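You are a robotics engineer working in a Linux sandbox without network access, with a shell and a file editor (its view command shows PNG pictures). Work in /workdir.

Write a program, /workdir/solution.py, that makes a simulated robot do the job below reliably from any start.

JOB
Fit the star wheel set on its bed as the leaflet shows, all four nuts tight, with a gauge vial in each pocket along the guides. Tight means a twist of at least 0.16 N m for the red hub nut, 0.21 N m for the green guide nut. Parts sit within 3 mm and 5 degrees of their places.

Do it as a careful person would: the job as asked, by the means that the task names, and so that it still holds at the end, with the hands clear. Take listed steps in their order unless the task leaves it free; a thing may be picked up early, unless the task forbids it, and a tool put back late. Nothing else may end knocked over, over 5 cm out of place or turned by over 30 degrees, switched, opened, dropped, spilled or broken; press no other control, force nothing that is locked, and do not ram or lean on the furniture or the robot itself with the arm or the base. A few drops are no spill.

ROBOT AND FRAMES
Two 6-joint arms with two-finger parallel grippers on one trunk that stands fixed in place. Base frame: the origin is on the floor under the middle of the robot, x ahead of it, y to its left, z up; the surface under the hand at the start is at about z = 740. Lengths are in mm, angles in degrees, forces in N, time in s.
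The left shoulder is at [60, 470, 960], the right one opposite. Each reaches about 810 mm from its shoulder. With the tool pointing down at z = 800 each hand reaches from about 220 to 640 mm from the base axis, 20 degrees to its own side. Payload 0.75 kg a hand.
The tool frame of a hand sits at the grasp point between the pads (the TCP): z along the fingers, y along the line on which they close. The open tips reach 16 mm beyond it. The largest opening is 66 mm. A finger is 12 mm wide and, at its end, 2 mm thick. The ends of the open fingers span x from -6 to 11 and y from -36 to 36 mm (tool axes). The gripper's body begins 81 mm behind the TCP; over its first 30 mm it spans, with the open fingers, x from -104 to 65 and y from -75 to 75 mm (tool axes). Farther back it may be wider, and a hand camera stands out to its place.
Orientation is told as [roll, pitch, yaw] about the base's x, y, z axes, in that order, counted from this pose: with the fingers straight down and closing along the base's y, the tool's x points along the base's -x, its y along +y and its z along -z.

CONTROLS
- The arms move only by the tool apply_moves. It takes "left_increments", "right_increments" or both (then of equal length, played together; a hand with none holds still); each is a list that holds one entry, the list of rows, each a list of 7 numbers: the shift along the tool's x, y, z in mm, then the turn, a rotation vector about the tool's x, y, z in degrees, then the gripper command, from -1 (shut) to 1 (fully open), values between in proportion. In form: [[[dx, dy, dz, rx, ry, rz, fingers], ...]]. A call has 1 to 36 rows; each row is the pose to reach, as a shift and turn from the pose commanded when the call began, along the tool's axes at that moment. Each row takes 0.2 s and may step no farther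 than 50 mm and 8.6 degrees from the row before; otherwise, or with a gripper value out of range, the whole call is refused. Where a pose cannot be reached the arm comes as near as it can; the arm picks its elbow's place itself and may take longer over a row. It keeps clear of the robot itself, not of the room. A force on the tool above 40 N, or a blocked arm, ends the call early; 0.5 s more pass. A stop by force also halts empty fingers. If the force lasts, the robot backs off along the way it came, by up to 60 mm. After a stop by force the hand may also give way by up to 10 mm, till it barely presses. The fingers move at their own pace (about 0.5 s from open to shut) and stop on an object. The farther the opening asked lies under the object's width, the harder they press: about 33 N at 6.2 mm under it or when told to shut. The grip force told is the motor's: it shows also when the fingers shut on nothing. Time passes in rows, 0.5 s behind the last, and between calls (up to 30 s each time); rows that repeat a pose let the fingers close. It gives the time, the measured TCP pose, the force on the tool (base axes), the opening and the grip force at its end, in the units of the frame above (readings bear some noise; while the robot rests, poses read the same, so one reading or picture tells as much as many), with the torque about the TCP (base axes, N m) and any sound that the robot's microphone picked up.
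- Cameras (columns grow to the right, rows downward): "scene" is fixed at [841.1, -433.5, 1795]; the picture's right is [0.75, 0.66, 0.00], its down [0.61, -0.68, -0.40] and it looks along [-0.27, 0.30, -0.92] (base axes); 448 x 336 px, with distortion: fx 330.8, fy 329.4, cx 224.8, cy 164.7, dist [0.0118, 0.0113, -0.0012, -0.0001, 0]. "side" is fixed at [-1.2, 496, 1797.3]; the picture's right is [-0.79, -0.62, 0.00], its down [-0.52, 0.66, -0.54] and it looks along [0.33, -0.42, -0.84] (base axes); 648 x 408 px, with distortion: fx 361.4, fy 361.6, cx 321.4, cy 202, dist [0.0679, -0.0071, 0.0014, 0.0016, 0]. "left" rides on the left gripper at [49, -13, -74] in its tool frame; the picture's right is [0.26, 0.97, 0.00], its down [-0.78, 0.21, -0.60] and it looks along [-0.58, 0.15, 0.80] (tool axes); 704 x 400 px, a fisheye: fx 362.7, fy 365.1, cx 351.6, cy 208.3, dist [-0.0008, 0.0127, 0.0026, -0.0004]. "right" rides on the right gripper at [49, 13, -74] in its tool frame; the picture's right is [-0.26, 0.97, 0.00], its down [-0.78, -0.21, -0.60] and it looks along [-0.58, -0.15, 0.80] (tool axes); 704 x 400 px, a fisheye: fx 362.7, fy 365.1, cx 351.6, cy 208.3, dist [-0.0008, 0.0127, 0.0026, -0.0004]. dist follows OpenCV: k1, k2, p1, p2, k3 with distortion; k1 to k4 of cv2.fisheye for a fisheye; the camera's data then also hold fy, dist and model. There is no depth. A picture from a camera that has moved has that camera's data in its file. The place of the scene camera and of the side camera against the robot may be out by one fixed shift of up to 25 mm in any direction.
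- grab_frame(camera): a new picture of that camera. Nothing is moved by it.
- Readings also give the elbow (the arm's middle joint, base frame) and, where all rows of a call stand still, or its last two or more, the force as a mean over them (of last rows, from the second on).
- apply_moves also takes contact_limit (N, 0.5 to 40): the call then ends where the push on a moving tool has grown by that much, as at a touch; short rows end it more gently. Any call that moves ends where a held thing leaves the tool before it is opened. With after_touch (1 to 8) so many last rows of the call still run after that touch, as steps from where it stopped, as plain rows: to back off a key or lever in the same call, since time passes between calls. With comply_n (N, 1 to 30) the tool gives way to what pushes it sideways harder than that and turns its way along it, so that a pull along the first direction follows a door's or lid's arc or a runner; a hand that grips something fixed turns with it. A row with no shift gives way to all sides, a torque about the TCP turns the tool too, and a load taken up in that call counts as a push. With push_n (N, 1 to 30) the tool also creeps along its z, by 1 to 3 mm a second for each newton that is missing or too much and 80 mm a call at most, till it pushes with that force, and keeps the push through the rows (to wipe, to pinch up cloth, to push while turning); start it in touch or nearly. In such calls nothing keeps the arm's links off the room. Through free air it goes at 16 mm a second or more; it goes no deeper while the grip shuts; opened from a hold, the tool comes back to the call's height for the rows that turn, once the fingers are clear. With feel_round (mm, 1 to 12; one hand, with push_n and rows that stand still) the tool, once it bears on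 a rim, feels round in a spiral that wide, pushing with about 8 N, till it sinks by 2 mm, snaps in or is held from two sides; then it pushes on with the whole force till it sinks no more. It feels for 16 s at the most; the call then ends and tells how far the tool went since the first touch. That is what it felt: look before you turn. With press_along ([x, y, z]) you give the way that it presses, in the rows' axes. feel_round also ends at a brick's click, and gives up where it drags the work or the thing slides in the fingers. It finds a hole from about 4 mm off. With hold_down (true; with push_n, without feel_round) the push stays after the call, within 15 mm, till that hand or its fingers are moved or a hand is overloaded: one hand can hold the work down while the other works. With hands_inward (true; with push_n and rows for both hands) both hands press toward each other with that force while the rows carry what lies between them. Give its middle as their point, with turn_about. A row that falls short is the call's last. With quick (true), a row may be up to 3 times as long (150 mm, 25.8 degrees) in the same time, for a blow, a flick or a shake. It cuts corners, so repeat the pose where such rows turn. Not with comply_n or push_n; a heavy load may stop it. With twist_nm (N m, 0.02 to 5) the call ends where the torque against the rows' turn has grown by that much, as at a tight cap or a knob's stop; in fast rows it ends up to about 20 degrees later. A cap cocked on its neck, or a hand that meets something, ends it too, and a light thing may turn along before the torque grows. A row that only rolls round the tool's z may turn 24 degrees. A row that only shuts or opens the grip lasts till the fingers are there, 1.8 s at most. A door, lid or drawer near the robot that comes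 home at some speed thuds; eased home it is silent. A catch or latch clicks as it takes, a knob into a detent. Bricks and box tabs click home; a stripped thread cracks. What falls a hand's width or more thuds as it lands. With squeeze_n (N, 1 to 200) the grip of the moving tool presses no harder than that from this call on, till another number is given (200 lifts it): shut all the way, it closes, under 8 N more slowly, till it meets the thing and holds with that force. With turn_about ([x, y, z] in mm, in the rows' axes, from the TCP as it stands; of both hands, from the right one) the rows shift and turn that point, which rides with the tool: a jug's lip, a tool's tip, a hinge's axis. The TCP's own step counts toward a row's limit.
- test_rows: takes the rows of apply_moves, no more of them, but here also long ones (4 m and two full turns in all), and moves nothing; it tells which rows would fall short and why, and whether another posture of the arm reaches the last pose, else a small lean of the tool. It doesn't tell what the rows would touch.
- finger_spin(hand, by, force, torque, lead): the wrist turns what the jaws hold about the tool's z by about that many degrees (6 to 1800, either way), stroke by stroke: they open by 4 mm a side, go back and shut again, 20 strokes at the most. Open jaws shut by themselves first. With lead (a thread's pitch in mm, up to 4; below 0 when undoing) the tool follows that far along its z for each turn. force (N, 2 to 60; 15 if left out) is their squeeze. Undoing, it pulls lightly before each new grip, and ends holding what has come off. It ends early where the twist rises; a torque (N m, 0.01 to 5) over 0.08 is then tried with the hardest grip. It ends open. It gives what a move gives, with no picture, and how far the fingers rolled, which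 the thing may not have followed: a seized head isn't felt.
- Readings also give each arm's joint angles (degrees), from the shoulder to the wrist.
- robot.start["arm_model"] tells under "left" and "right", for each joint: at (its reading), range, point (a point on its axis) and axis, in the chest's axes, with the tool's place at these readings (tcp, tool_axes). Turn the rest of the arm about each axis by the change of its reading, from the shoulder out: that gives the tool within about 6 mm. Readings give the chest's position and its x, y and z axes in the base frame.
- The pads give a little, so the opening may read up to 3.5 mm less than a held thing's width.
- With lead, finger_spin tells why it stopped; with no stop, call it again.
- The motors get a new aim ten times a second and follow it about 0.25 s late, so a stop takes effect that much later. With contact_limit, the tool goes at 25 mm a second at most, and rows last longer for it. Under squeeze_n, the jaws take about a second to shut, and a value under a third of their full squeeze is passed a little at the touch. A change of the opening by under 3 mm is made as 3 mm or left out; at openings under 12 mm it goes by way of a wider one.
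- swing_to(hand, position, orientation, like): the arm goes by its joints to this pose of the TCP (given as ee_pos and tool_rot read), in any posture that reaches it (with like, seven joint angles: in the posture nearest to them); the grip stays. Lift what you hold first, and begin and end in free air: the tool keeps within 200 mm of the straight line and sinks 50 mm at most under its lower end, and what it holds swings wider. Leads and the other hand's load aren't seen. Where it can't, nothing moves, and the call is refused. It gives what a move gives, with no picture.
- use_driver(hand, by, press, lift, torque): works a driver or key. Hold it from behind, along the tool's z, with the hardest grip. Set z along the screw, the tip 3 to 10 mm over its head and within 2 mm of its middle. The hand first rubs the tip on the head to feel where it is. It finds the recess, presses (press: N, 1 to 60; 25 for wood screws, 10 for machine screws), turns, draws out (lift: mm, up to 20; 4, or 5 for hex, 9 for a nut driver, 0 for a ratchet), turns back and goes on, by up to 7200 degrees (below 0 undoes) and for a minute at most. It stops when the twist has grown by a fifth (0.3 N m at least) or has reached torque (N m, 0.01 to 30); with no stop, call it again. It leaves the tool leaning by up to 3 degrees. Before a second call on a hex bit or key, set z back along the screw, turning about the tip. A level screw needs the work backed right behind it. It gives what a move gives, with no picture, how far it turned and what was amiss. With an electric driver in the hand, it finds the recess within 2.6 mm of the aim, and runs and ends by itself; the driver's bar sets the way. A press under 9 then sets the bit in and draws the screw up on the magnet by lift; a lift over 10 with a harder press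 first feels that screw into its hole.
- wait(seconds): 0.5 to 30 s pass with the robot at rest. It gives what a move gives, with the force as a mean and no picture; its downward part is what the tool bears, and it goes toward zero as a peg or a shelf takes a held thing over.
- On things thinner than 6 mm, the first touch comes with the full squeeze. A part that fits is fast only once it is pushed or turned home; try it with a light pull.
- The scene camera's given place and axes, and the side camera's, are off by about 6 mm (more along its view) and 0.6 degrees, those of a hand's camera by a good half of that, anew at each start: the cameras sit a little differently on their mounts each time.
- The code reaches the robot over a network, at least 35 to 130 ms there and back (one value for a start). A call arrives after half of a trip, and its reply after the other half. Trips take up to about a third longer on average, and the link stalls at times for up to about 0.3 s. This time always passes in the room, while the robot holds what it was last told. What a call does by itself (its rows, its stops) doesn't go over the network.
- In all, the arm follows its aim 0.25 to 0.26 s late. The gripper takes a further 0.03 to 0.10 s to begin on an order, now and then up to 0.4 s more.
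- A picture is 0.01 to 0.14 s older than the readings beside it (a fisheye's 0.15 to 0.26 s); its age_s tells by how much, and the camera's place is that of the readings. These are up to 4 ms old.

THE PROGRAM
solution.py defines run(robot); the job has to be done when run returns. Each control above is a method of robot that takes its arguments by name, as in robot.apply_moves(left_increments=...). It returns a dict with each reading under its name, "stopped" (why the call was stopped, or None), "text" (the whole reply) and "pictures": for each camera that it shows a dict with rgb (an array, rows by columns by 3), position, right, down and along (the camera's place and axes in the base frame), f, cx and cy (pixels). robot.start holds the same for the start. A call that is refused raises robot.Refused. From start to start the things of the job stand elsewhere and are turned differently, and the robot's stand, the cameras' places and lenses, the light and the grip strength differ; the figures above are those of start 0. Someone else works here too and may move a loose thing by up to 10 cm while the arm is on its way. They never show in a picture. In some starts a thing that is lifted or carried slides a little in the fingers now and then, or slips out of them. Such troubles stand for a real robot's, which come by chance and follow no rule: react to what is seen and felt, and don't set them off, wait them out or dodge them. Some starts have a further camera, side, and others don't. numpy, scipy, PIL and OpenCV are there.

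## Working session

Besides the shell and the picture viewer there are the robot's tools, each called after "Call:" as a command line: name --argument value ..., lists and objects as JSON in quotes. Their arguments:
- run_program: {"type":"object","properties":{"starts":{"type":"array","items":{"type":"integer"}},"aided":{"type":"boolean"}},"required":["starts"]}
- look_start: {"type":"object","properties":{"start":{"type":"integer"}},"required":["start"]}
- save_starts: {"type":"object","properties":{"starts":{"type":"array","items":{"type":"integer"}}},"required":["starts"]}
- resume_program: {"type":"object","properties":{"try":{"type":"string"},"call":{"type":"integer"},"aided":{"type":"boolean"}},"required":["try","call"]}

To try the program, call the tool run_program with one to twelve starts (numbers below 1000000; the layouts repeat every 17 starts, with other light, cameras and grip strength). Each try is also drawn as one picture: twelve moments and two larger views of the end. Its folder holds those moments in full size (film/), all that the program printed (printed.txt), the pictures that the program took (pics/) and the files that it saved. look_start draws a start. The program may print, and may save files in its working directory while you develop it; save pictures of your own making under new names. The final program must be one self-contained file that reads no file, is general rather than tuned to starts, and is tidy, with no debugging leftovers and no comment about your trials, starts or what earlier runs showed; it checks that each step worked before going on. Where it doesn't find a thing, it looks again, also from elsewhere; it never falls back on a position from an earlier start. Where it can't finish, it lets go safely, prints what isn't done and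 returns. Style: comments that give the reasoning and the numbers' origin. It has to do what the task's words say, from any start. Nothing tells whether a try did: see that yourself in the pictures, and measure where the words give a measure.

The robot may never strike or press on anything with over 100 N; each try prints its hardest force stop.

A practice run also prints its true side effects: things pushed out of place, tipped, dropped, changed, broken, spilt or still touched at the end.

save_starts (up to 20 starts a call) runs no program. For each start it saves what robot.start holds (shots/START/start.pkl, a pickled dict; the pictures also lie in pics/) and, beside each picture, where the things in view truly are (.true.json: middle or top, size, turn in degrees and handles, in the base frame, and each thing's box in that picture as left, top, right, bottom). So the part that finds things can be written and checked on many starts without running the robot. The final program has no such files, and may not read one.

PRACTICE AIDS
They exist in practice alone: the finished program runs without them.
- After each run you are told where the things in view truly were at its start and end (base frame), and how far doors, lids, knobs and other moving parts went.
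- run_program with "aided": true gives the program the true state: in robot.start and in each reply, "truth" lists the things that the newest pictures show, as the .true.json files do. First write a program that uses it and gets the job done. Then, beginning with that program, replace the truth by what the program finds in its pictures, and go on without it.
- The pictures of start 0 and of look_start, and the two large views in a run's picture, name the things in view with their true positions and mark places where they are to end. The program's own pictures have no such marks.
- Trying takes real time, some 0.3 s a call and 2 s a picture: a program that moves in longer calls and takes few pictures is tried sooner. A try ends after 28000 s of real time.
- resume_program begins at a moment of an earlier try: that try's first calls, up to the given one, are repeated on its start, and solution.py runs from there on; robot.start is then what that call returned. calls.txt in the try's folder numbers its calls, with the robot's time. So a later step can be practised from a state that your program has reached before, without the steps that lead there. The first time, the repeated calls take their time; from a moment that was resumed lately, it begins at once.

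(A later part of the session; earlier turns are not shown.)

```bash
cd /workdir && cat src/90_* src/92_* src/94_*
```

```text
# ---------------------------------------------------------------------------------------------
# Taking a part, carrying it and leaving it.
# ---------------------------------------------------------------------------------------------

RESTING = np.array([1.5, 1.5, 0.3, 0.1, 0.1, 3.0])  # how unsure a part is that was left on the table
SEATED = np.array([0.4, 0.4, 0.4, 0.3, 0.3, 0.5])  # the holes have half a millimetre of play


def unsure(kind, sigma):
    """A round part's turn about its axis can't be seen, and so isn't doubted."""
    return np.array(sigma) * [1, 1, 1, 1, 1, 1 if kind.period else 0.01]


def over(tool, place):
    """The pose straight above, at which a part that has this place is clear of everything."""
    return shifted(tool, (CLEAR - place[2, 3]) * Z)


class Handling:
    def __init__(self, world):
        self.world = world

    def travel(self, arm, tool, roll=0.0):
        """Swings to a pose, as much higher as it takes to pass over everything."""
        world, first, last = self.world, arm.read, arm.reading_for(tool, roll)
        if np.isnan(last).any():
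            raise Trouble(f"a place is too far for the {arm.side} arm")
        points = hand_cloud(arm, arm.opening)[0][::3]
        if arm.held:
            points = np.vstack([points, moved(arm.held.local, arm.held.shape.edges[::10, :3])])
        clutter = world.clutter(arm.held)
        for raised in np.outer((0, 4, 8, 14, 22), np.eye(6)[1]):
            rooms = [clutter.distance(moved(arm.tool_at(read - raised), points)).min() for read in np.linspace(first, last, 25)]
            if min(rooms) > 20:
                break
        corners = (first - raised, last - raised, last) if raised.any() else (last,)
        for corner in corners:
            (arm.carry if arm.held else arm.swing)(corner)

    def park(self, arm):
        """Takes a hand up and back on its own side, out of the other's way."""
        tool = pose(arm.shoulder[:3, 3] + (280, 0, 20), tool_axes(0, 10))
        if length(arm.tool.pose()[:3, 3] - tool[:3, 3]) > 60:
            self.travel(arm, tool)

    def go_over(self, arm, tool, place):
        for other in self.world.arms:
            if other is not arm:
                self.park(other)
        self.travel(arm, over(tool, place), arm.reading_for(tool)[3])

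    def see(self, arm, *things):
        """Takes a picture and corrects the belief by these things; gives those that it shows."""
        view = arm.look()
        return [thing for thing in things if self.world.observe(arm, view, thing)]

    def stack(self):
        return [self.world.bed] + [thing for thing in self.world.things if thing.fitted]

    def see_held(self, arm, *things, slip=1.0):
        """Looks at some things and at the held part, which may have slid by about slip mm."""
        part, view = arm.held, arm.look()
        if abs(arm.opening - part.kind.width) > 5:
            raise Trouble(f"the {part.kind.name} is not in the fingers")
        for thing in things:
            self.world.observe(arm, view, thing)
        grasp = inverse(part.local)
        pivot = upright(*moved(grasp, PAD), azimuth_of(grasp))
        for size in (slip, 4.0):
            # The pads leave it free to slide between them and to tip about the closing line.
            part.doubt(unsure(part.kind, size * np.array([1, 0.1, 1, 0.3, 2, 0.5])), pivot=pivot)
            if self.world.observe(arm, view, part):
                return
        raise Trouble(f"the {part.kind.name} does not lie in the fingers as it should")

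    def take(self, route):
        part, kind = route.part, route.part.kind
        arm, grasp, way = route.origin.best(route.hold)

        def goal():
            return part.pose() @ way @ grasp

        self.go_over(arm, goal(), part.pose())
        arm.set_grip(kind.width + GAPE)
        for approach, doubt in ((afar, 2.0), (close_by, 0.3)):
            arm.glide(approach(goal()), step=20)
            part.doubt(unsure(kind, doubt * np.array([1, 1, 0, 0, 0, 1])))
            if not self.see(arm, part):
                raise Trouble(f"the {kind.name} is not where it was")
        arm.glide(shifted(goal(), 3 * Z), step=6)
        arm.glide(goal(), fine=True)
        arm.trim(goal(), PAD, within=0.7)
        arm.set_grip(0, squeeze_n=200)
        # Closing, the fingers push the part to their middle.
        place = part.pose()
        aside = moved(inverse(arm.tool.pose()), goal()[:3, 3])[1]
        part.put(arm.tool, shifted(place, -aside * arm.tool.pose()[:3, 1]), unsure(kind, (0.3, 0.3, 0.3, 0.3, 0.3, 2)))
        arm.held = part
        arm.glide(over(arm.tool.pose(), place))
        self.see_held(arm, slip=1.5)

    def rise(self, arm):
        """Takes the empty hand up until it is clear of everything."""
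        tool = arm.tool.pose()
        if tool[2, 3] < CLEAR + 15:
            arm.glide(shifted(tool, (CLEAR + 25 - tool[2, 3]) * Z), step=15)

    def let_go(self, arm, parent, place, sigma):
        part = arm.held
        arm.set_grip(part.kind.width + GAPE)
        arm.held = None
        part.put(parent, place, unsure(part.kind, sigma))
        self.rise(arm)

    def inspect(self, arm, point, *things):
        """Looks at a point from as steeply above as the arm gets; gives those things that it sees."""
        for lean in (20, 30, 38, 44, 50, 55):
            back = max(110, (CLEAR + 25 - point[2]) / heading(lean)[0])
            tool = tool_for(back * Z, point, arm.azimuth_to(point), lean)
            if strain(arm.reading_for(tool)) < 1:
                break
        self.travel(arm, tool)
        return self.see(arm, *things)

    def put_down(self, route):
        arm, grasp, way = route.target.best(route.hold)
        part, place = arm.held, route.target.place @ way
        self.go_over(arm, place @ grasp, place)
        self.see_held(arm)
        arm.glide(shifted(place @ inverse(part.local), 12 * Z), step=15)
        # The table's height is known to 2 mm or so, and the arm gives as much to 4 N.
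        arm.glide(shifted(place @ inverse(part.local), -2.5 * Z), step=3, fine=True)
        self.let_go(arm, None, upright(*part.pose()[:2, 3], TABLE, yaw_of(part.pose())), RESTING)


class Threading:
    """Lowers a held part on to its seat, and lets go of it.

    The holes have a millimetre of play and the arm is no better than that, so the part is
    pressed down lightly and rubbed about until it sinks.
    """

    # From, to (in mm outward from the shoulder) and half the width of each search.
    SEARCHES = ((-1.8, 3, 1.8), (-3.5, 4, 2.2), (-5, 5, 3), (-5, 5, 3))

    def __init__(self, handling, route, seat):
        self.handling, self.seat, self.part = handling, seat, route.part
        self.arm, _, self.way = route.goal.best(route.hold)
        self.release = self.way[2, 3]
        self.holes = POSTS if seat.kind.name == "guide" else [0 * Z]

    def place(self):
        return self.handling.world.bed.pose() @ self.seat.place

    def goal(self, height, out=0.0, aside=0.0, twist=0.0):
        """The tool's pose for the part at this height over its seat, and this much beside it."""
        place = self.place() @ upright(0, 0, height - self.release, twist) @ self.way
        return shifted(place @ inverse(self.part.local), about(2, self.arm.azimuth_to(place[:3, 3])) @ (out, aside, 0))

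    def height(self):
        """Of the part's highest hole over its seat."""
        return moved(inverse(self.place()) @ self.part.pose(), self.holes)[:, 2].max()

    def look(self, give):
        """A push bends the arm and shifts the part in the fingers by about give mm."""
        self.arm.tool.doubt(give * np.array([1, 0.5, 0.5, 0.1, 0.2, 0.1]))
        self.handling.see_held(self.arm, *self.handling.stack(), slip=give)

    def weave(self, height, out, width):
        """Rubs the part to both sides and 0.8 mm outward, the arm aiming at this height.

        The wrist gives way outward under the push, and the shoulder moves smoothly only while
        it keeps its direction: so the search runs that way.  A guide's holes want a twist too.
        """
        path = [self.arm.read]
        for k in range(1, 7):
            at = out + 0.8 * k / 6
            twist = 0.6 * width * heading(170 * at)[1] if len(self.holes) > 1 else 0
            path.append(self.arm.solve(self.goal(height, at, width * heading(60 * k)[1], twist), path[-1]))
            path[-1][1] = max(path[-1][1], path[-2][1])
        self.arm.follow(path[1:], fine=True)

    def has_sunk(self, out):
        """Lying on a stud's top, a part reads up to 3 mm too low, or more if it tips in the fingers."""
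        entry = self.seat.entry
        if self.height() > entry - 3.5:
            return False
        self.look(0.7)
        if entry - 5.5 < self.height() < entry - 2:
            self.arm.glide(self.goal(entry - 9, min(out, 0)), step=2, fine=True)
            self.look(0.7)
        return self.height() <= entry - 5.5

    def enter(self):
        arm, entry = self.arm, self.seat.entry
        for first, last, width in self.SEARCHES:
            arm.glide(self.goal(entry + 10, first))
            self.look(0.3)
            # 5 mm too low, the arm presses with about 6 N.
            arm.glide(self.goal(entry + 2, first), self.goal(entry - 5, first), step=2, fine=True)
            for out in np.arange(first, last, 0.8):
                if self.has_sunk(out):
                    return
                self.weave(entry - 5, out, width)
            if self.has_sunk(last):
                return
            arm.glide(shifted(arm.tool.pose(), 14 * Z), step=4)
            self.look(0.7)
        raise Trouble(f"{self.seat.name} does not go on")

    def lower(self):
        """Now the stud guides the part.  Friction would wedge it if it bore outward on the stud."""
        for _ in range(7):
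            start = self.height()
            if start < self.release + 3:
                return
            aim = max(self.release - 1.5, start - 18)
            self.arm.glide(self.goal(aim, -0.7), step=3, fine=True)
            self.look(0.4)
            if self.height() > aim + 4.5:
                for out in (-2.4, -1.6, -0.8, 0):
                    self.weave(self.height() - 5, out, 1.5)
                self.look(0.7)

    def run(self):
        handling, arm, part = self.handling, self.arm, self.part
        handling.go_over(arm, self.goal(self.release), self.place() @ self.way)
        self.look(1.0)
        self.enter()
        self.lower()
        yaw = yaw_of(inverse(self.place()) @ part.pose())
        if part.kind.name in ("guide", "wheel"):
            yaw -= wrap(yaw, part.kind.period)
        aim = moved(arm.tool.pose(), PAD)
        handling.let_go(arm, handling.world.bed, self.place() @ upright(0, 0, 0, yaw), SEATED * (1, 1, 1, 1, 1, 4))
        part.fitted = True
        if part not in handling.inspect(arm, np.r_[aim[:2], self.place()[2, 3]], *handling.stack()):
            raise Trouble(f"{self.seat.name} is not seen on its seat")


class Tightening:
    """Spins a nut down with the fingertips, then grips it and swivels the hand to tighten it.

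    The shoulder moves in jerks, so it stands still meanwhile and the hand's lean gives instead.
    """

    PITCH = 1.25
    TIP = np.array([FINGER[-1, 2], 0, FINGER[-1, 0]])  # the lowest point of the leaning fingers
    # Points of the tool to put on the nut's axis, and the degrees of stroke that each has to gain.
    PADS = (((3.3, 0, 10), 0), ((1, 0, 13.5), 2), ((0, 0, 15), 3.5), ((0, 0, 17), 7), ((0, 0, 19), 12), ((0, 0, 21), 18))

    def __init__(self, handling, nut):
        self.handling, self.world, self.nut = handling, handling.world, nut
        self.open = 2 * nut.kind.radius + 8
        self.arm = min(self.world.arms, key=lambda arm: length(arm.shoulder[:3, 3] - nut.pose()[:3, 3]))
        self.azimuth = self.arm.azimuth_to(nut.pose()[:3, 3])

    def spot(self, out, aside, height):
        return self.nut.pose()[:3, 3] + about(2, self.azimuth) @ (out, aside, height)

    def steepest(self, point, target):
        """The readings that put a point of the tool on a target with the least lean, if any do."""
        reads = self.arm.reading_for(np.array([tool_for(point, target, self.azimuth, lean) for lean in np.arange(25, 67, 0.5)]))
        return list(reads[(reads[:, 1] < FARTHEST[1] - 0.2) & (reads[:, 4] > 6)][:1])

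    def solve(self, read, point, target, azimuth):
        lean = 180 - tilt_of(self.arm.tool_at(read))
        return self.arm.solve(tool_for(point, target, azimuth, lean), read, point, sideways=0.1, upward=0.2, lean=30, swivel=0.5, shoulder=0.01)

    def look(self):
        view = self.arm.look()
        for thing in self.handling.stack():
            if thing is not self.nut:
                self.world.observe(self.arm, view, thing)
        return self.world.observe_turned(self.arm, view, self.nut)

    def approach(self, read, opening):
        """Comes down to these readings by sight, and leaves the shoulder at ease there."""
        arm = self.arm
        offset = inverse(self.nut.pose()) @ arm.tool_at(read)
        self.handling.go_over(arm, self.nut.pose() @ offset, self.nut.pose())
        arm.set_grip(opening)
        goal = self.nut.pose() @ offset
        for height in (20, 0):
            arm.glide(shifted(goal, height * Z), step=6)
            before = self.nut.pose()[:3, 3]
            self.look()
            goal = shifted(goal, self.nut.pose()[:3, 3] - before)
        arm.play([arm.at_ease()])

    def brush(self, passes, depth=4.5):
        """Wipes the shut fingertips across the near half of the nut's top, from right to left."""
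        size, top, path = 0.56 * self.nut.kind.radius, self.nut.kind.height, [self.arm.read]
        for aside, height in [(0, 6), (-1, 6), (-1, -depth), (-1, -depth), (-0.3, -depth), (0.4, -depth), (1, -depth), (1, 6), (1, 6)] * passes:
            path.append(self.solve(path[-1], self.TIP, self.spot(-size, aside * size, top + height), self.azimuth))
        self.arm.follow(path[1:])

    def sweep(self, pad):
        """The readings, a degree of azimuth apart, through which the hand has reach and room."""
        centre, clutter = self.spot(0, 0, self.nut.kind.grip), self.world.clutter(self.nut)
        points, margins = hand_cloud(self.arm, self.open)
        reads = self.steepest(pad, centre)
        for side in (-1, 1) if reads else ():
            reads.reverse()
            for by in range(1, 16):
                read = self.solve(reads[-1], pad, centre, self.azimuth + side * by)
                # With the forearm rolled by 90 degrees, the hand swivels no farther.
                if abs(read[3]) > 72:
                    break
                reads.append(read)
        runs = [[]]
        for read in reads[::-1]:
            if np.isfinite(clutter.crowding((points, 0.7 * margins), [self.arm.tool_at(read)])):
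                runs[-1].append(read)
            else:
                runs.append([])
        return max(runs, key=len)

    def plan(self):
        choices = [(self.sweep(pad), price, pad) for pad, price in self.PADS]
        reads, _, self.pad = max(choices, key=lambda choice: min(len(choice[0]), 21) - choice[1] if len(choice[0]) > 6 else -np.inf)
        if len(reads) <= 6:
            raise Trouble(f"the hand cannot grip the {self.nut.kind.name}")
        self.first, self.last = (azimuth_of(self.arm.tool_at(read)) for read in (reads[0], reads[-1]))
        return reads[len(reads) // 2]

    def swivel(self, azimuth):
        arm, path = self.arm, [self.arm.read]
        start = azimuth_of(arm.tool.pose())
        for at in np.linspace(start, azimuth, 2 + int(abs(azimuth - start) / 3))[1:]:
            path.append(self.solve(path[-1], self.pad, self.spot(0, 0, self.nut.kind.grip), at))
        arm.follow(spaced(path, (3, 2, 3, 10, 7, 10)))
```

```bash
cd /workdir && cat dev/h.py dev/x0.py dev/spy.py dev/y1.py dev/y2.py dev/y3.py tools/o.sh tools/l.sh tools/build.py
```

```text
# ======== development harness ========
import sys,pickle,io,base64,time,traceback,zlib
np.set_printoptions(precision=2,suppress=True,linewidth=220)
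OUT=open('out.txt','w',buffering=1)
def say(*a): print(*a,file=OUT)
class Proxy:
    def __init__(s,r,n=0): s.r=r; s.n=n; s.start=r.start; s.Refused=r.Refused; s.last=r.start; s.truth=r.start.get('truth'); s.t=r.start.get('t',0)
    def __getattr__(s,k):
        f=getattr(s.r,k)
        def g(**kw):
            s.n+=1; r=f(**kw); s.last=r; s.truth=r.get('truth',s.truth); s.t=r.get('t',s.t)
            for key in r:
                if 'sound' in key or 'hear' in key: say('  SOUND',s.n,key,r[key])
            if r.get('stopped'): say('  STOP',s.n,r['stopped'])
            return r
        return g
NAMES={'star wheel':'wheel','curved guide':'guide','gauge vial':'vial','red hub nut':'red nut','green guide nut':'green nut','post spacer':'spacer','shaft collar':'collar'}
def tp(t):
    W=upright(*t['centre'][:2],t['foot_top_z'][0],t['yaw'])
    return W@upright(0,0,0,90)@pose((-42.2,0,0)) if t['name']=='curved guide' else W@upright(0,0,0,30) if 'nut' in t['name'] else W
def truths(robot):
    T=robot.truth or []
    return [t for t in (T['things'] if isinstance(T,dict) else T) if t['name'] in NAMES]
def tnear(W,thing):
    T=[t for t in truths(W.robot) if NAMES[t['name']]==thing.kind.name]
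    if not T: return None
    t=min(T,key=lambda t:length(tp(t)[:3,3]-thing.pose()[:3,3])); return (t['centre'],t['foot_top_z'],t['yaw'],t['tilt'])
def snap(W,arm,view,tag,sc=1.5):
    im=cv2.resize(view.rgb[...,::-1],None,fx=sc,fy=sc,interpolation=cv2.INTER_CUBIC).copy(); back=inverse(arm.camera.pose())
    th=[(t.shape,back@t.pose()) for t in W.things]
    for k,(s,f) in enumerate(th):
        p,_=sighted(view,s,f,[t for j,t in enumerate(th) if j!=k and length(t[1][:3,3]-f[:3,3])<200],400)
        if len(p):
            for u,v in view.pixels(moved(f,p))[::2]: cv2.circle(im,(int(((u+.5)*sc-.5)*16),int(((v+.5)*sc-.5)*16)),10,(255,0,255),-1,cv2.LINE_AA,4)
    cv2.imwrite(f's{W.robot.n:04d}_{tag}.jpg',im[::-1,::-1],[cv2.IMWRITE_JPEG_QUALITY,88])
def _named():
    d={'kind:'+k:v for k,v in KINDS.items()}; d.update({'shape:'+k:v.shape for k,v in KINDS.items()}); return d
def checkpoint(W,name,extra=None):
    W.arms[0].rest(); ids={id(v):k for k,v in _named().items()}; ids[id(W.robot)]='robot'
    class P(pickle.Pickler):
        def persistent_id(s,o): return 'class:'+o.__name__ if isinstance(o,type) and globals().get(o.__name__) is o and o.__module__==World.__module__ else ids.get(id(o))
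        def reducer_override(s,o):
            if type(o).__module__==World.__module__ and not isinstance(o,type):
                return (tuple.__new__,(type(o),tuple(o))) if isinstance(o,tuple) else (object.__new__,(type(o),),o.__dict__)
            return NotImplemented
    b=io.BytesIO(); P(b).dump((W,extra)); open(f'ck_{name}_{W.robot.n}.txt','w').write(f"\nCK=({W.robot.n},'{base64.b64encode(zlib.compress(b.getvalue())).decode()}')\n"); say('checkpoint',name,W.robot.n)
def restore(robot):
    P=Proxy(robot,CK[0]); d=_named(); d['robot']=P
    class U(pickle.Unpickler):
        def persistent_load(s,k): return globals()[k[6:]] if k.startswith('class:') else d[k]
    return U(io.BytesIO(zlib.decompress(base64.b64decode(CK[1])))).load()
def guarded(f):
    def run(robot):
        try: f(robot)
        except Exception: say(traceback.format_exc())
    return run

def az(arm,p): return bearing(np.asarray(p)-arm.shoulder[:3,3])
def st(arm,m=''): say(f'{m:10s} n={arm.robot.n} t={arm.robot.t:.0f} q',arm.read,'lag',arm.command-arm.read,'tcp',arm.tool.pose()[:3,3],'f',arm.force,'tq',arm.torque,'w',arm.opening)
def see(W,arm,things,tag,least=.5):
    v=arm.look(); o=[]
    for t in things:
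        f,sl=W.match(arm,v,t)
        if f is None: o.append(f'{t.kind.name}:none'); continue
        d=gap(inverse(inverse(arm.camera.pose())@t.pose())@f.pose,pose()); ok=f.support.mean()>least and f.state@f.state<22
        o.append(f'{t.kind.name}:{ok} {f.support.mean():.2f} n{len(f.support)} chi{f.state@f.state:.1f} {d}')
        if ok: W.belief.adopt(sl,f)
    say('  see',W.robot.n,tag,' | '.join(o)); snap(W,arm,v,tag); return v
def begin(robot,hub=614.5,sides=(0,1)):
    W=World(Proxy(robot)); W.bed=W.add(KINDS['bed'],upright(hub,30,750,0),(1,1,.3,.05,.05,.3))
    for t in truths(W.robot): W.add(KINDS[NAMES[t['name']]],tp(t),(1.5,1.5,.3,.1,.1,2))
    for arm in W.arms: say('fingers',W.find_fingers(arm,View(robot.start['pictures'][arm.side])))
    for arm in W.arms: arm.swing(arm.reading_for(tool_for((0,0,0),(330,440*arm.sign,980),0,10)))
    for k in sides:
        arm=W.arms[k]; c=W.bed.pose()[:3,3]
        for da,lean,d in ((0,35,170),(-25,40,150),(25,30,150),(0,45,120)):
            arm.swing(arm.reading_for(tool_for((10,0,d),c+(-20,0,20),az(arm,c)+da,lean))); see(W,arm,[W.bed],'bed')
        say(arm.joints.offsets)
        arm.swing(arm.reading_for(tool_for((0,0,0),(330,440*arm.sign,980),0,10)))
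    return W
def near(W,name,p): return min((t for t in W.things if t.kind.name==name),key=lambda t:length(t.pose()[:2,3]-p[:2]))

# ---- logging wrappers
def _wrap(cls,name,before=None,after=None):
    f=getattr(cls,name)
    def g(s,*a,**k):
        if before: before(s,*a,**k)
        r=f(s,*a,**k)
        if after: after(s,r,*a,**k)
        return r
    setattr(cls,name,g)
G={'W':None,'view':None,'log':[],'seat':None}
def desc(st,hold):
    arm,g,way=st.best(hold); T=st.place@way@g
    return f"{arm.side[0]} ({st.place[0,3]:.0f},{st.place[1,3]:.0f}) L{180-tilt_of(T):.0f} a{wrap(azimuth_of(T)-arm.azimuth_to(T[:3,3])):.0f} h{way[2,3]:.0f} t{tilt_of(way):.0f} c{st.costs[hold].min():.1f} q{np.round(arm.reading_for(T)[1:5]).astype(int).tolist()}"
def r1(v): return '['+' '.join('%.1f'%x for x in np.ravel(v))+']'
def flush():
    if G['view']:
        arm,v,n=G['view']; say(f'   look {n}',' | '.join(G['log'])); G['log']=[]; G['view']=None
        G['snap'](arm,v,n)
def _snap(arm,view,n,sc=1.25):
    W=G['W']; im=cv2.resize(view.rgb[...,::-1],None,fx=sc,fy=sc,interpolation=cv2.INTER_CUBIC).copy(); back=inverse(G['cam'])
    th=[(s,back@f) for s,f in G['poses']]
    for k,(s,f) in enumerate(th):
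        if length(f[:3,3])>330: continue
        p,_=sighted(view,s,f,[t for j,t in enumerate(th) if j!=k and length(t[1][:3,3]-f[:3,3])<200],200)
        if len(p):
            for u,v in view.pixels(moved(f,p))[::2]: cv2.circle(im,(int(((u+.5)*sc-.5)*16),int(((v+.5)*sc-.5)*16)),10,(255,0,255),-1,cv2.LINE_AA,4)
    cv2.imwrite(f's{n:04d}.jpg',im[::-1,::-1],[cv2.IMWRITE_JPEG_QUALITY,85])
G['snap']=_snap
def _keep(arm): G['cam']=arm.camera.pose(); G['poses']=[(t.shape,t.pose()) for t in G['W'].things]
def _looked(s,v): G['view']=(s,v,s.robot.n); _keep(s)
_wrap(Arm,'look',lambda s:flush(),_looked)
_match=World.match
def match(s,arm,view,thing,shape=None):
    f,sl=_match(s,arm,view,thing,shape); nm=thing.kind.name.replace(' nut','N') if hasattr(thing,'kind') else 'fingers'
    if f is not None:
        if shape is None and G.get('fits') is not None:
            back=inverse(arm.camera.pose())
            if G.get('lastview') is not view: G['lastview']=view; pickle.dump(('view',s.robot.n,cv2.imencode('.png',view.rgb)[1],np.packbits(view.blind),view.focal,view.centre,view.dist),G['fits'])
            pickle.dump(('fit',thing.kind.name,thing is arm.held,f.pose,f.support.mean(),[(o.kind.name,back@o.pose()) for o in s.things if o is not thing]),G['fits']); G['fits'].flush()
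        d=gap(inverse(inverse(arm.camera.pose())@thing.pose())@f.pose,pose())
        G['log'].append(f'{nm}{"*" if thing is arm.held else ""} {f.support.mean():.2f} n{len(f.support)} x{f.state@f.state:.0f}'+(' '+r1(d) if not getattr(thing,'fitted',0) or np.abs(d).max()>1 else ''))
    elif not getattr(thing,'fitted',0): G['log'].append(nm+' none')
    return f,sl
World.match=match
_wrap(World,'observe',None,lambda s,r,arm,*a,**k:_keep(arm))
def rel(arm):
    W=G['W']; p=arm.held; seat=G['seat']
    if p is None or seat is None: return ''
    T=inverse(W.bed.pose()@seat.place)@p.pose()
    if length(T[:2,3])>30: return ''
    a=azimuth_of(arm.tool.pose())-yaw_of(W.bed.pose()); R=about(2,-a)
    return f'rel {r1(R@T[:3,3])} tilt {r1((R@T[:3,2])[:2]*57.3)}'+(f' yaw {wrap(yaw_of(T),p.kind.period):.1f}' if p.kind.name in('guide','wheel') else '')
def _played(s,r,*a,**k):
    x=rel(s)
    if x: say(f'     n{s.robot.n}',x,'lag %.2f'%(s.command-s.read)[1],'q1 %.1f'%s.read[1],'f',r1(s.force),'w',s.opening)
_wrap(Arm,'play',lambda *a,**k:flush(),_played)
_wrap(Arm,'_swing',lambda *a,**k:flush())
def _take(s,route): flush(); say(f'TAKE n{s.world.robot.n} t{s.world.robot.t:.0f} {route.part.kind.name} cost {route.cost:.1f} p{route.prices[route.hold]:.1f}',desc(route.origin,route.hold),'->',desc(route.target,route.hold))
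def _taken(s,r,route):
    flush(); arm,grasp,way=route.origin.best(route.hold); p=route.part; A=inverse(p.local); B=way@grasp; R=about(2,-azimuth_of(B))
    say('  hold err',r1(R@(moved(A,PAD)-moved(B,PAD))),r1(R@gap(A,B)[3:]),'w',arm.opening,'truth',tnear(s.world,p))
_wrap(Handling,'take',_take,_taken)
_wrap(Handling,'put_down',lambda s,route:say(f'PUT n{s.world.robot.n} t{s.world.robot.t:.0f}',desc(route.target,route.hold)))
def _thread(s,H,route,seat): flush(); G['seat']=seat; say(f'THREAD n{H.world.robot.n} t{H.world.robot.t:.0f} {seat.name} entry {seat.entry:.1f}',desc(route.goal,route.hold))
def _threaded(s,r): flush(); G['seat']=None; say('  DONE',s.seat.name,tnear(s.handling.world,s.part))
_wrap(Threading,'__init__',_thread); _wrap(Threading,'run',None,_threaded)
_wrap(Threading,'look',None,lambda s,r,give:(flush(),say('       >',rel(s.arm),'top %.1f'%s.height())))
_note0=Arm._note
def _note(s,reply):
    before=s.read.copy()
    if 'out of reach' in reply['text'] or 'short' in reply['text']: say('  SHORT',s.robot.n,[l for l in reply['text'].split('\n') if 'reach' in l or 'short' in l])
    try: _note0(s,reply)
    finally:
        if G.get('moves') is not None: pickle.dump((s.robot.n,s.side,before,s.read,s.command,s.held and s.held.kind.name,s.force,s.torque,s.opening,G['seat'] is not None),G['moves']); G['moves'].flush()
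Arm._note=_note
G['moves']=open('moves.pkl','wb'); G['fits']=open('fits.pkl','wb')

def setup(robot):
    P=Proxy(robot); W=G['W']=World(P); H=Handling(W)
    hub=564.5 if max(t['centre'][0] for t in truths(P) if 'guide'==NAMES[t['name']])<678 else 614.5
    W.bed=W.add(KINDS['bed'],upright(hub,30,752,0),(1,1,.5,.05,.05,.3))
    for arm in W.arms: W.find_fingers(arm,View(robot.start['pictures'][arm.side]))
    T={tuple(t['centre']):t for t in truths(P)}
    for arm in W.arms: H.park(arm)
    for c in ('scene',): P.grab_frame(camera=c); T.update({tuple(t['centre']):t for t in truths(P)})
    for t in T.values(): W.add(KINDS[NAMES[t['name']]],tp(t),unsure(KINDS[NAMES[t['name']]],(1.5,1.5,.3,.1,.1,2)))
    W.mark_area(); say('things',len(W.things),hub)
    for arm in W.arms:
        c=W.bed.pose()[:3,3]
        for da,lean,d in ((0,35,170),(-25,40,150),(25,30,150),(0,45,120)):
            H.travel(arm,tool_for((10,0,d),c+(-20,0,20),az(arm,c)+da,lean)); H.see(arm,W.bed)
        flush(); say(arm.joints.offsets); H.park(arm)
    return W,H
def fill(W,H,seat):
    for k in range(6):
        route=min((Route(W,p,seat) for p in W.things if p.kind is seat.kind and not p.fitted),key=lambda r:r.cost); part=route.part
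        try: H.take(route)
        except Trouble as e:
            flush(); say('TROUBLE',e)
            if 'not where' not in str(e): raise
            arm=route.origin.best(route.hold)[0]; H.rise(arm); H.park(arm); W.robot.grab_frame(camera='scene')
            others=[p for p in W.things if p is not part and p.kind is part.kind]
            T=[t for t in truths(W.robot) if NAMES[t['name']]==part.kind.name and all(length(tp(t)[:3,3]-o.pose()[:3,3])>12 for o in others)]
            part.put(None,tp(T[0]),unsure(part.kind,(3,3,.3,.1,.1,2))); continue
        route=Route(W,part,seat)
        if route.target is route.goal: Threading(H,route,seat).run(); return part
        arm=route.target.best(route.hold)[0]; H.put_down(route); H.inspect(arm,moved(part.pose(),(70,0,0) if part.kind.name=='guide' else (0,0,0)),part)
def work(W,H,first,last):
    for k in range(first,last):
        try: fill(W,H,seats()[k])
        except Trouble as e:
            flush(); say('TROUBLE',e); print('TROUBLE',k,e)
            if 'not seen' not in str(e): return
        checkpoint(W,f's{k+1}')
@guarded
def run(robot):
    W,H=setup(robot); checkpoint(W,'s0'); work(W,H,0,16)

def tr(W,p):
    t=tnear(W,p); return (t[1][0],t[2],t[3]) if t else (0,0,0)
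TIP=np.array((3.3,0,15.3))
def rubbing(W,H,nut,plan):
    T=Tightening(H,nut); arm=T.arm; r=nut.kind.radius; cloud=hand_cloud(arm,T.open); clutter=W.clutter(nut)
    def at(out,aside,lean,z=17): return tool_for(TIP,T.spot(out,aside,z),T.azimuth,lean)
    def price(out,lean):
        q=arm.reading_for(at(out,0,lean)); c=strain(q)+strain(arm.reading_for(over(at(0,0,lean),nut.pose())))*.3
        return c-out*.6+(np.inf if q[4]<14 else 0)+(clutter.crowding(cloud,[at(out,0,lean),at(out,10,lean),at(-r,10,lean)]) if np.isfinite(c) else 0)
    out,lean=min(((o,l) for o in range(-6,11,2) for l in range(32,64,2)),key=lambda a:price(*a))
    H.go_over(arm,at(-r-4,0,lean),nut.pose()); arm.set_grip(T.open)
    for z in (40,17): arm.glide(at(-r-4,0,lean,z),step=6); T.look()
    flush(); say('RUB',nut.kind.name,out,lean,price(out,lean),arm.reading_for(at(out,0,lean)),tr(W,nut)); still=0; total=0
    def where(): return r1(about(2,-T.azimuth)@(moved(arm.tool.pose(),TIP)-nut.pose()[:3,3]))+' f'+r1(about(2,-T.azimuth)@arm.force)
    for k in range(60):
        cycles,pre=plan[min(k,len(plan)-1)]; a=tr(W,nut)
        legs=[at(-r-3,0,lean),at(out,0,lean),at(out,4+pre,lean),at(out,4+pre,lean),at(-r-3,4+pre,lean)]
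        if k<3:
            for g in (legs[:2],legs[2:4],legs[4:]): arm.glide(*g,step=7); say('    ',where(),tr(W,nut))
        else: arm.glide(*legs*cycles,step=7)
        nut.doubt((0,0,.25*cycles,0,0,0)); ok=T.look(); G['log']=[x for x in G['log'] if 'N ' in x][-1:]; flush(); b=tr(W,nut); d=(a[1]-b[1]+20)%360-20; total+=d
        say(f'  b n{W.robot.n} t{W.robot.t:.0f} c{cycles} p{pre} turned {d:.0f} ({total:.0f}) {b} {ok} z {nut.local[2,3]:.1f} yaw {wrap(yaw_of(nut.pose())-b[1]-30,60):.0f}',where())
        still=still+1 if abs(d)<3 and k>=len(plan) else 0
        if still>=2: break
    H.rise(arm)
def phases(W,H,nut):
    T=Tightening(H,nut); arm=T.arm
    for pad,sq in (((3.3,0,10),200),((0,0,15.3),200),((0,0,18.5),200),((3.3,0,10),12)):
        def at(a,z=20): return tool_for(pad,T.spot(0,0,z),T.azimuth+a,45 if pad[2]<12 else 55)
        H.go_over(arm,at(30),nut.pose()); arm.set_grip(T.open); arm.glide(at(30,40)); T.look(); arm.glide(at(30),step=5); arm.trim(at(30),pad); G['log']=[]; flush()
        arm.set_grip(0,squeeze_n=sq); say('PHASE',pad,sq,W.robot.last[arm.side+'_gripper_force'],tr(W,nut)); o=[]
        for a in range(30,-41,-5):
            arm.glide(at(a),fine=True); y=tr(W,nut)[1]
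            o.append(f'{(y-azimuth_of(arm.tool.pose()))%60:.0f}/{y:.0f}/{arm.torque[2]:.2f}/{arm.opening}')
        say('   phase/yaw/tz/w',' '.join(o)); arm.set_grip(T.open); H.rise(arm)
@guarded
def run(robot):
    W,H=setup(robot)
    for k in (8,9):
        try:
            nut=fill(W,H,seats()[k]); checkpoint(W,f'on{k}')
            rubbing(W,H,nut,[(1,3),(1,6),(1,10),(1,3),(1,6),(1,10),(2,7)]); checkpoint(W,f'down{k}')
        except Trouble as e: flush(); say('TROUBLE',e); return
    phases(W,H,nut)
# o.sh run start from [to] : compact log from the first line matching 'from'
awk -v a="$3" -v b="${4:-ZZZZ}" 'p&&$0~b{exit} $0~a{p=1} /^Traceback/{exit} p{print}' runs/$1_start$2/out.txt | grep -v checkpoint | sed 's/ w [0-9.]*$//; s/tilt //; s/ q1 / /; s/^ *//; s/rel //; s/-0\.0 /0 /g; s/ 0\.0/ 0/g; s/\[0\.0/[0/g; s/-0\.0\]/0]/g'
# l.sh run start pattern [looks]: the THREAD blocks that match
awk -v pat="$3" '/^THREAD|^TAKE|^PUT|^TIGHT/{p=($0~pat)} p{print}' runs/$1_start$2/out.txt | grep -v "checkpoint" | { if [ -z "$4" ]; then grep -v "^   look"; else cat; fi; } | sed 's/ w [0-9.]*$//; s/tilt //; s/ q1 / /; s/^ *//; s/rel //; s/-0\.0 /0 /g; s/ 0\.0/ 0/g' | cut -c1-${5:-170}
import sys,glob
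# build.py [dev files...]: src/*.py followed by the given files -> solution.py
open('/workdir/solution.py','w').write(''.join(open(f).read() for f in sorted(glob.glob('/workdir/src/[0-9]*.py'))+sys.argv[1:]))
```

```bash
cd /workdir && for s in 0 2 4; do grep -A1 "^PHASE" runs/031_start$s/out.txt | cut -c1-400; grep "^RUB" runs/031_start$s/out.txt; grep "  b n" runs/031_start$s/out.txt | tail -2 | cut -c1-200; done; ls runs/031_start*/ck_*; ls runs | tail -12
```

```text
PHASE (3.3, 0, 10) 200 32.4 (796.0, -79.0, 0)
   phase/yaw/tz/w 43/-79/0.04/27.5 48/-79/0.11/26.9 54/-79/0.01/25.8 58/-79/0.20/25.0 59/-83/0.27/24.6 60/-87/0.33/24.6 59/-92/0.28/24.6 3/-93/0.73/24.8 8/-93/0.94/25.8 13/-93/0.90/26.7 19/-93/0.34/27.7 24/-93/0.35/28.2 29/-93/0.51/28.5 34/-93/0.49/28.5 39/-93/0.28/28.2
--
PHASE (0, 0, 15.3) 200 33.2 (796.0, -93.0, 0)
   phase/yaw/tz/w 29/-93/0.02/28.2 33/-93/0.20/27.5 39/-93/0.40/26.2 44/-93/0.22/25.8 49/-93/0.23/25.6 54/-93/0.21/25.3 58/-93/0.26/24.8 60/-93/0.08/24.8 1/-93/0.08/25.0 3/-93/0.27/25.3 4/-93/0.42/25.8 8/-93/0.25/27.4 10/-93/0.30/27.8 35/-93/0.04/23.4 40/-93/0.15/22.2
--
PHASE (0, 0, 18.5) 200 32.9 (796.0, -93.0, 0)
  STOP 484 stopped in row 2 (left hand): the force on the tool passed its limit at 53 N (the readings are from after the stop); the commanded pose is now the measured one
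RUB green nut 4 60 -0.6498510788953922 [-32.39  69.37  35.38  -8.83  14.73   2.58] (803.0, 148.0, 0)
RUB green nut 10 32 -5.994861852142124 [-30.29  49.81  59.76  -6.9   37.99   0.78] (803.0, -93.0, 0)
  b n402 t870 c2 p7 turned 1 (2144) (796.0, -77.0, 0) True z 44.7 yaw -0 [-17.7 11.4 17.0] f[6.4 0.2 -1.8]
  b n405 t878 c2 p7 turned 2 (2146) (796.0, -79.0, 0) True z 44.6 yaw -1 [-18.4 11.2 17.5] f[7.0 1.1 -1.3]
PHASE (3.3, 0, 10) 200 27.0 (796.0, -19.0, 0)
   phase/yaw/tz/w 44/-19/-0.17/27.5 48/-19/0.10/27.0 54/-19/-0.11/25.8 58/-19/0.20/25.2 59/-23/0.26/24.8 60/-27/0.31/24.8 1/-31/0.33/24.7 1/-36/0.44/24.8 5/-36/0.69/25.7 10/-36/0.44/26.5 16/-36/0.36/27.5 21/-36/0.47/28.1 26/-36/0.54/28.4 31/-36/0.43/28.6 36/-36/0.22/28.2
--
PHASE (0, 0, 15.3) 200 27.0 (796.0, -36.0, 0)
  STOP 480 stopped in row 12 (left hand): the held thing left the tool; the commanded pose is now the measured one
RUB green nut 2 58 0.2522122504978681 [-33.82  68.79  35.77  -1.79  15.57  -4.76] (803.0, 24.0, 0)
RUB green nut 10 32 -5.998292672573584 [-31.82  49.52  60.78  -2.48  35.83  -4.25] (803.0, -36.0, 0)
  b n423 t920 c2 p7 turned 1 (2143) (796.0, -19.0, 0) True z 44.6 yaw -1 [-17.7 11.1 16.2] f[8.1 -0.2 -1.9]
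  b n426 t928 c2 p7 turned 0 (2143) (796.0, -19.0, 0) True z 44.7 yaw -1 [-18.1 10.0 16.0] f[8.4 0.4 -2.7]
PHASE (3.3, 0, 10) 200 23.9 (796.0, 46.0, 0)
   phase/yaw/tz/w 48/46/0.02/26.8 54/46/0.00/25.9 58/46/0.22/25.1 59/42/0.22/24.9 0/38/0.20/24.8 1/34/0.35/24.9 1/29/0.34/24.9 3/27/0.43/25.5 9/27/0.50/26.5 14/27/0.48/27.4 19/27/0.49/28.1 24/27/0.49/28.5 29/27/0.42/28.6 34/27/0.37/28.5 39/27/0.27/28.2
--
PHASE (0, 0, 15.3) 200 23.7 (796.0, 28.0, 0)
   phase/yaw/tz/w 31/28/0.10/28.1 35/28/0.06/27.7 39/27/0.35/26.4 45/28/0.10/26.0 51/28/0.11/25.6 55/28/0.12/25.2 58/27/0.36/24.9 59/27/0.20/24.9 2/27/0.33/25.1 4/27/0.28/25.9 19/27/0.41/26.8 24/27/0.24/27.2 31/28/0.03/26.6 34/27/0.11/25.4 39/27/0.19/24.4
--
PHASE (0, 0, 18.5) 200 23.7 (796.0, 28.0, 0)
  STOP 312 stopped in row 2 (left hand): the force on the tool passed its limit at 47 N (the readings are from after the stop); the commanded pose is now the measured one
RUB green nut -4 60 4.211068926826864 [-35.33  69.17  36.57   3.63  14.72  -0.26] (803.0, 20.0, 0)
RUB green nut 10 32 -5.99925624928285 [-33.34  51.61  56.99   2.59  39.78   0.67] (803.0, 28.0, 0)
  b n235 t406 c2 p7 turned 2 (2141) (796.0, 47.0, 0) True z 44.5 yaw -0 [-17.6 10.4 17.9] f[7.7 -0.2 -0.5]
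  b n238 t414 c2 p7 turned 1 (2142) (796.0, 46.0, 0) True z 44.5 yaw -1 [-18.1 10.6 17.8] f[7.5 0.3 -1.0]
runs/031_start0/ck_down8_284.txt
runs/031_start0/ck_down9_407.txt
runs/031_start0/ck_on8_88.txt
runs/031_start0/ck_on9_313.txt
runs/031_start2/ck_down8_288.txt
runs/031_start2/ck_down9_428.txt
runs/031_start2/ck_on8_92.txt
runs/031_start2/ck_on9_322.txt
runs/031_start4/ck_down8_104.txt
runs/031_start4/ck_down9_240.txt
runs/031_start4/ck_on8_61.txt
runs/031_start4/ck_on9_137.txt
029_start1
029_start2
029_start3
029_start4
029_start7
030_start0
030_start2
030_start4
030_start7
031_start0
031_start2
031_start4
```

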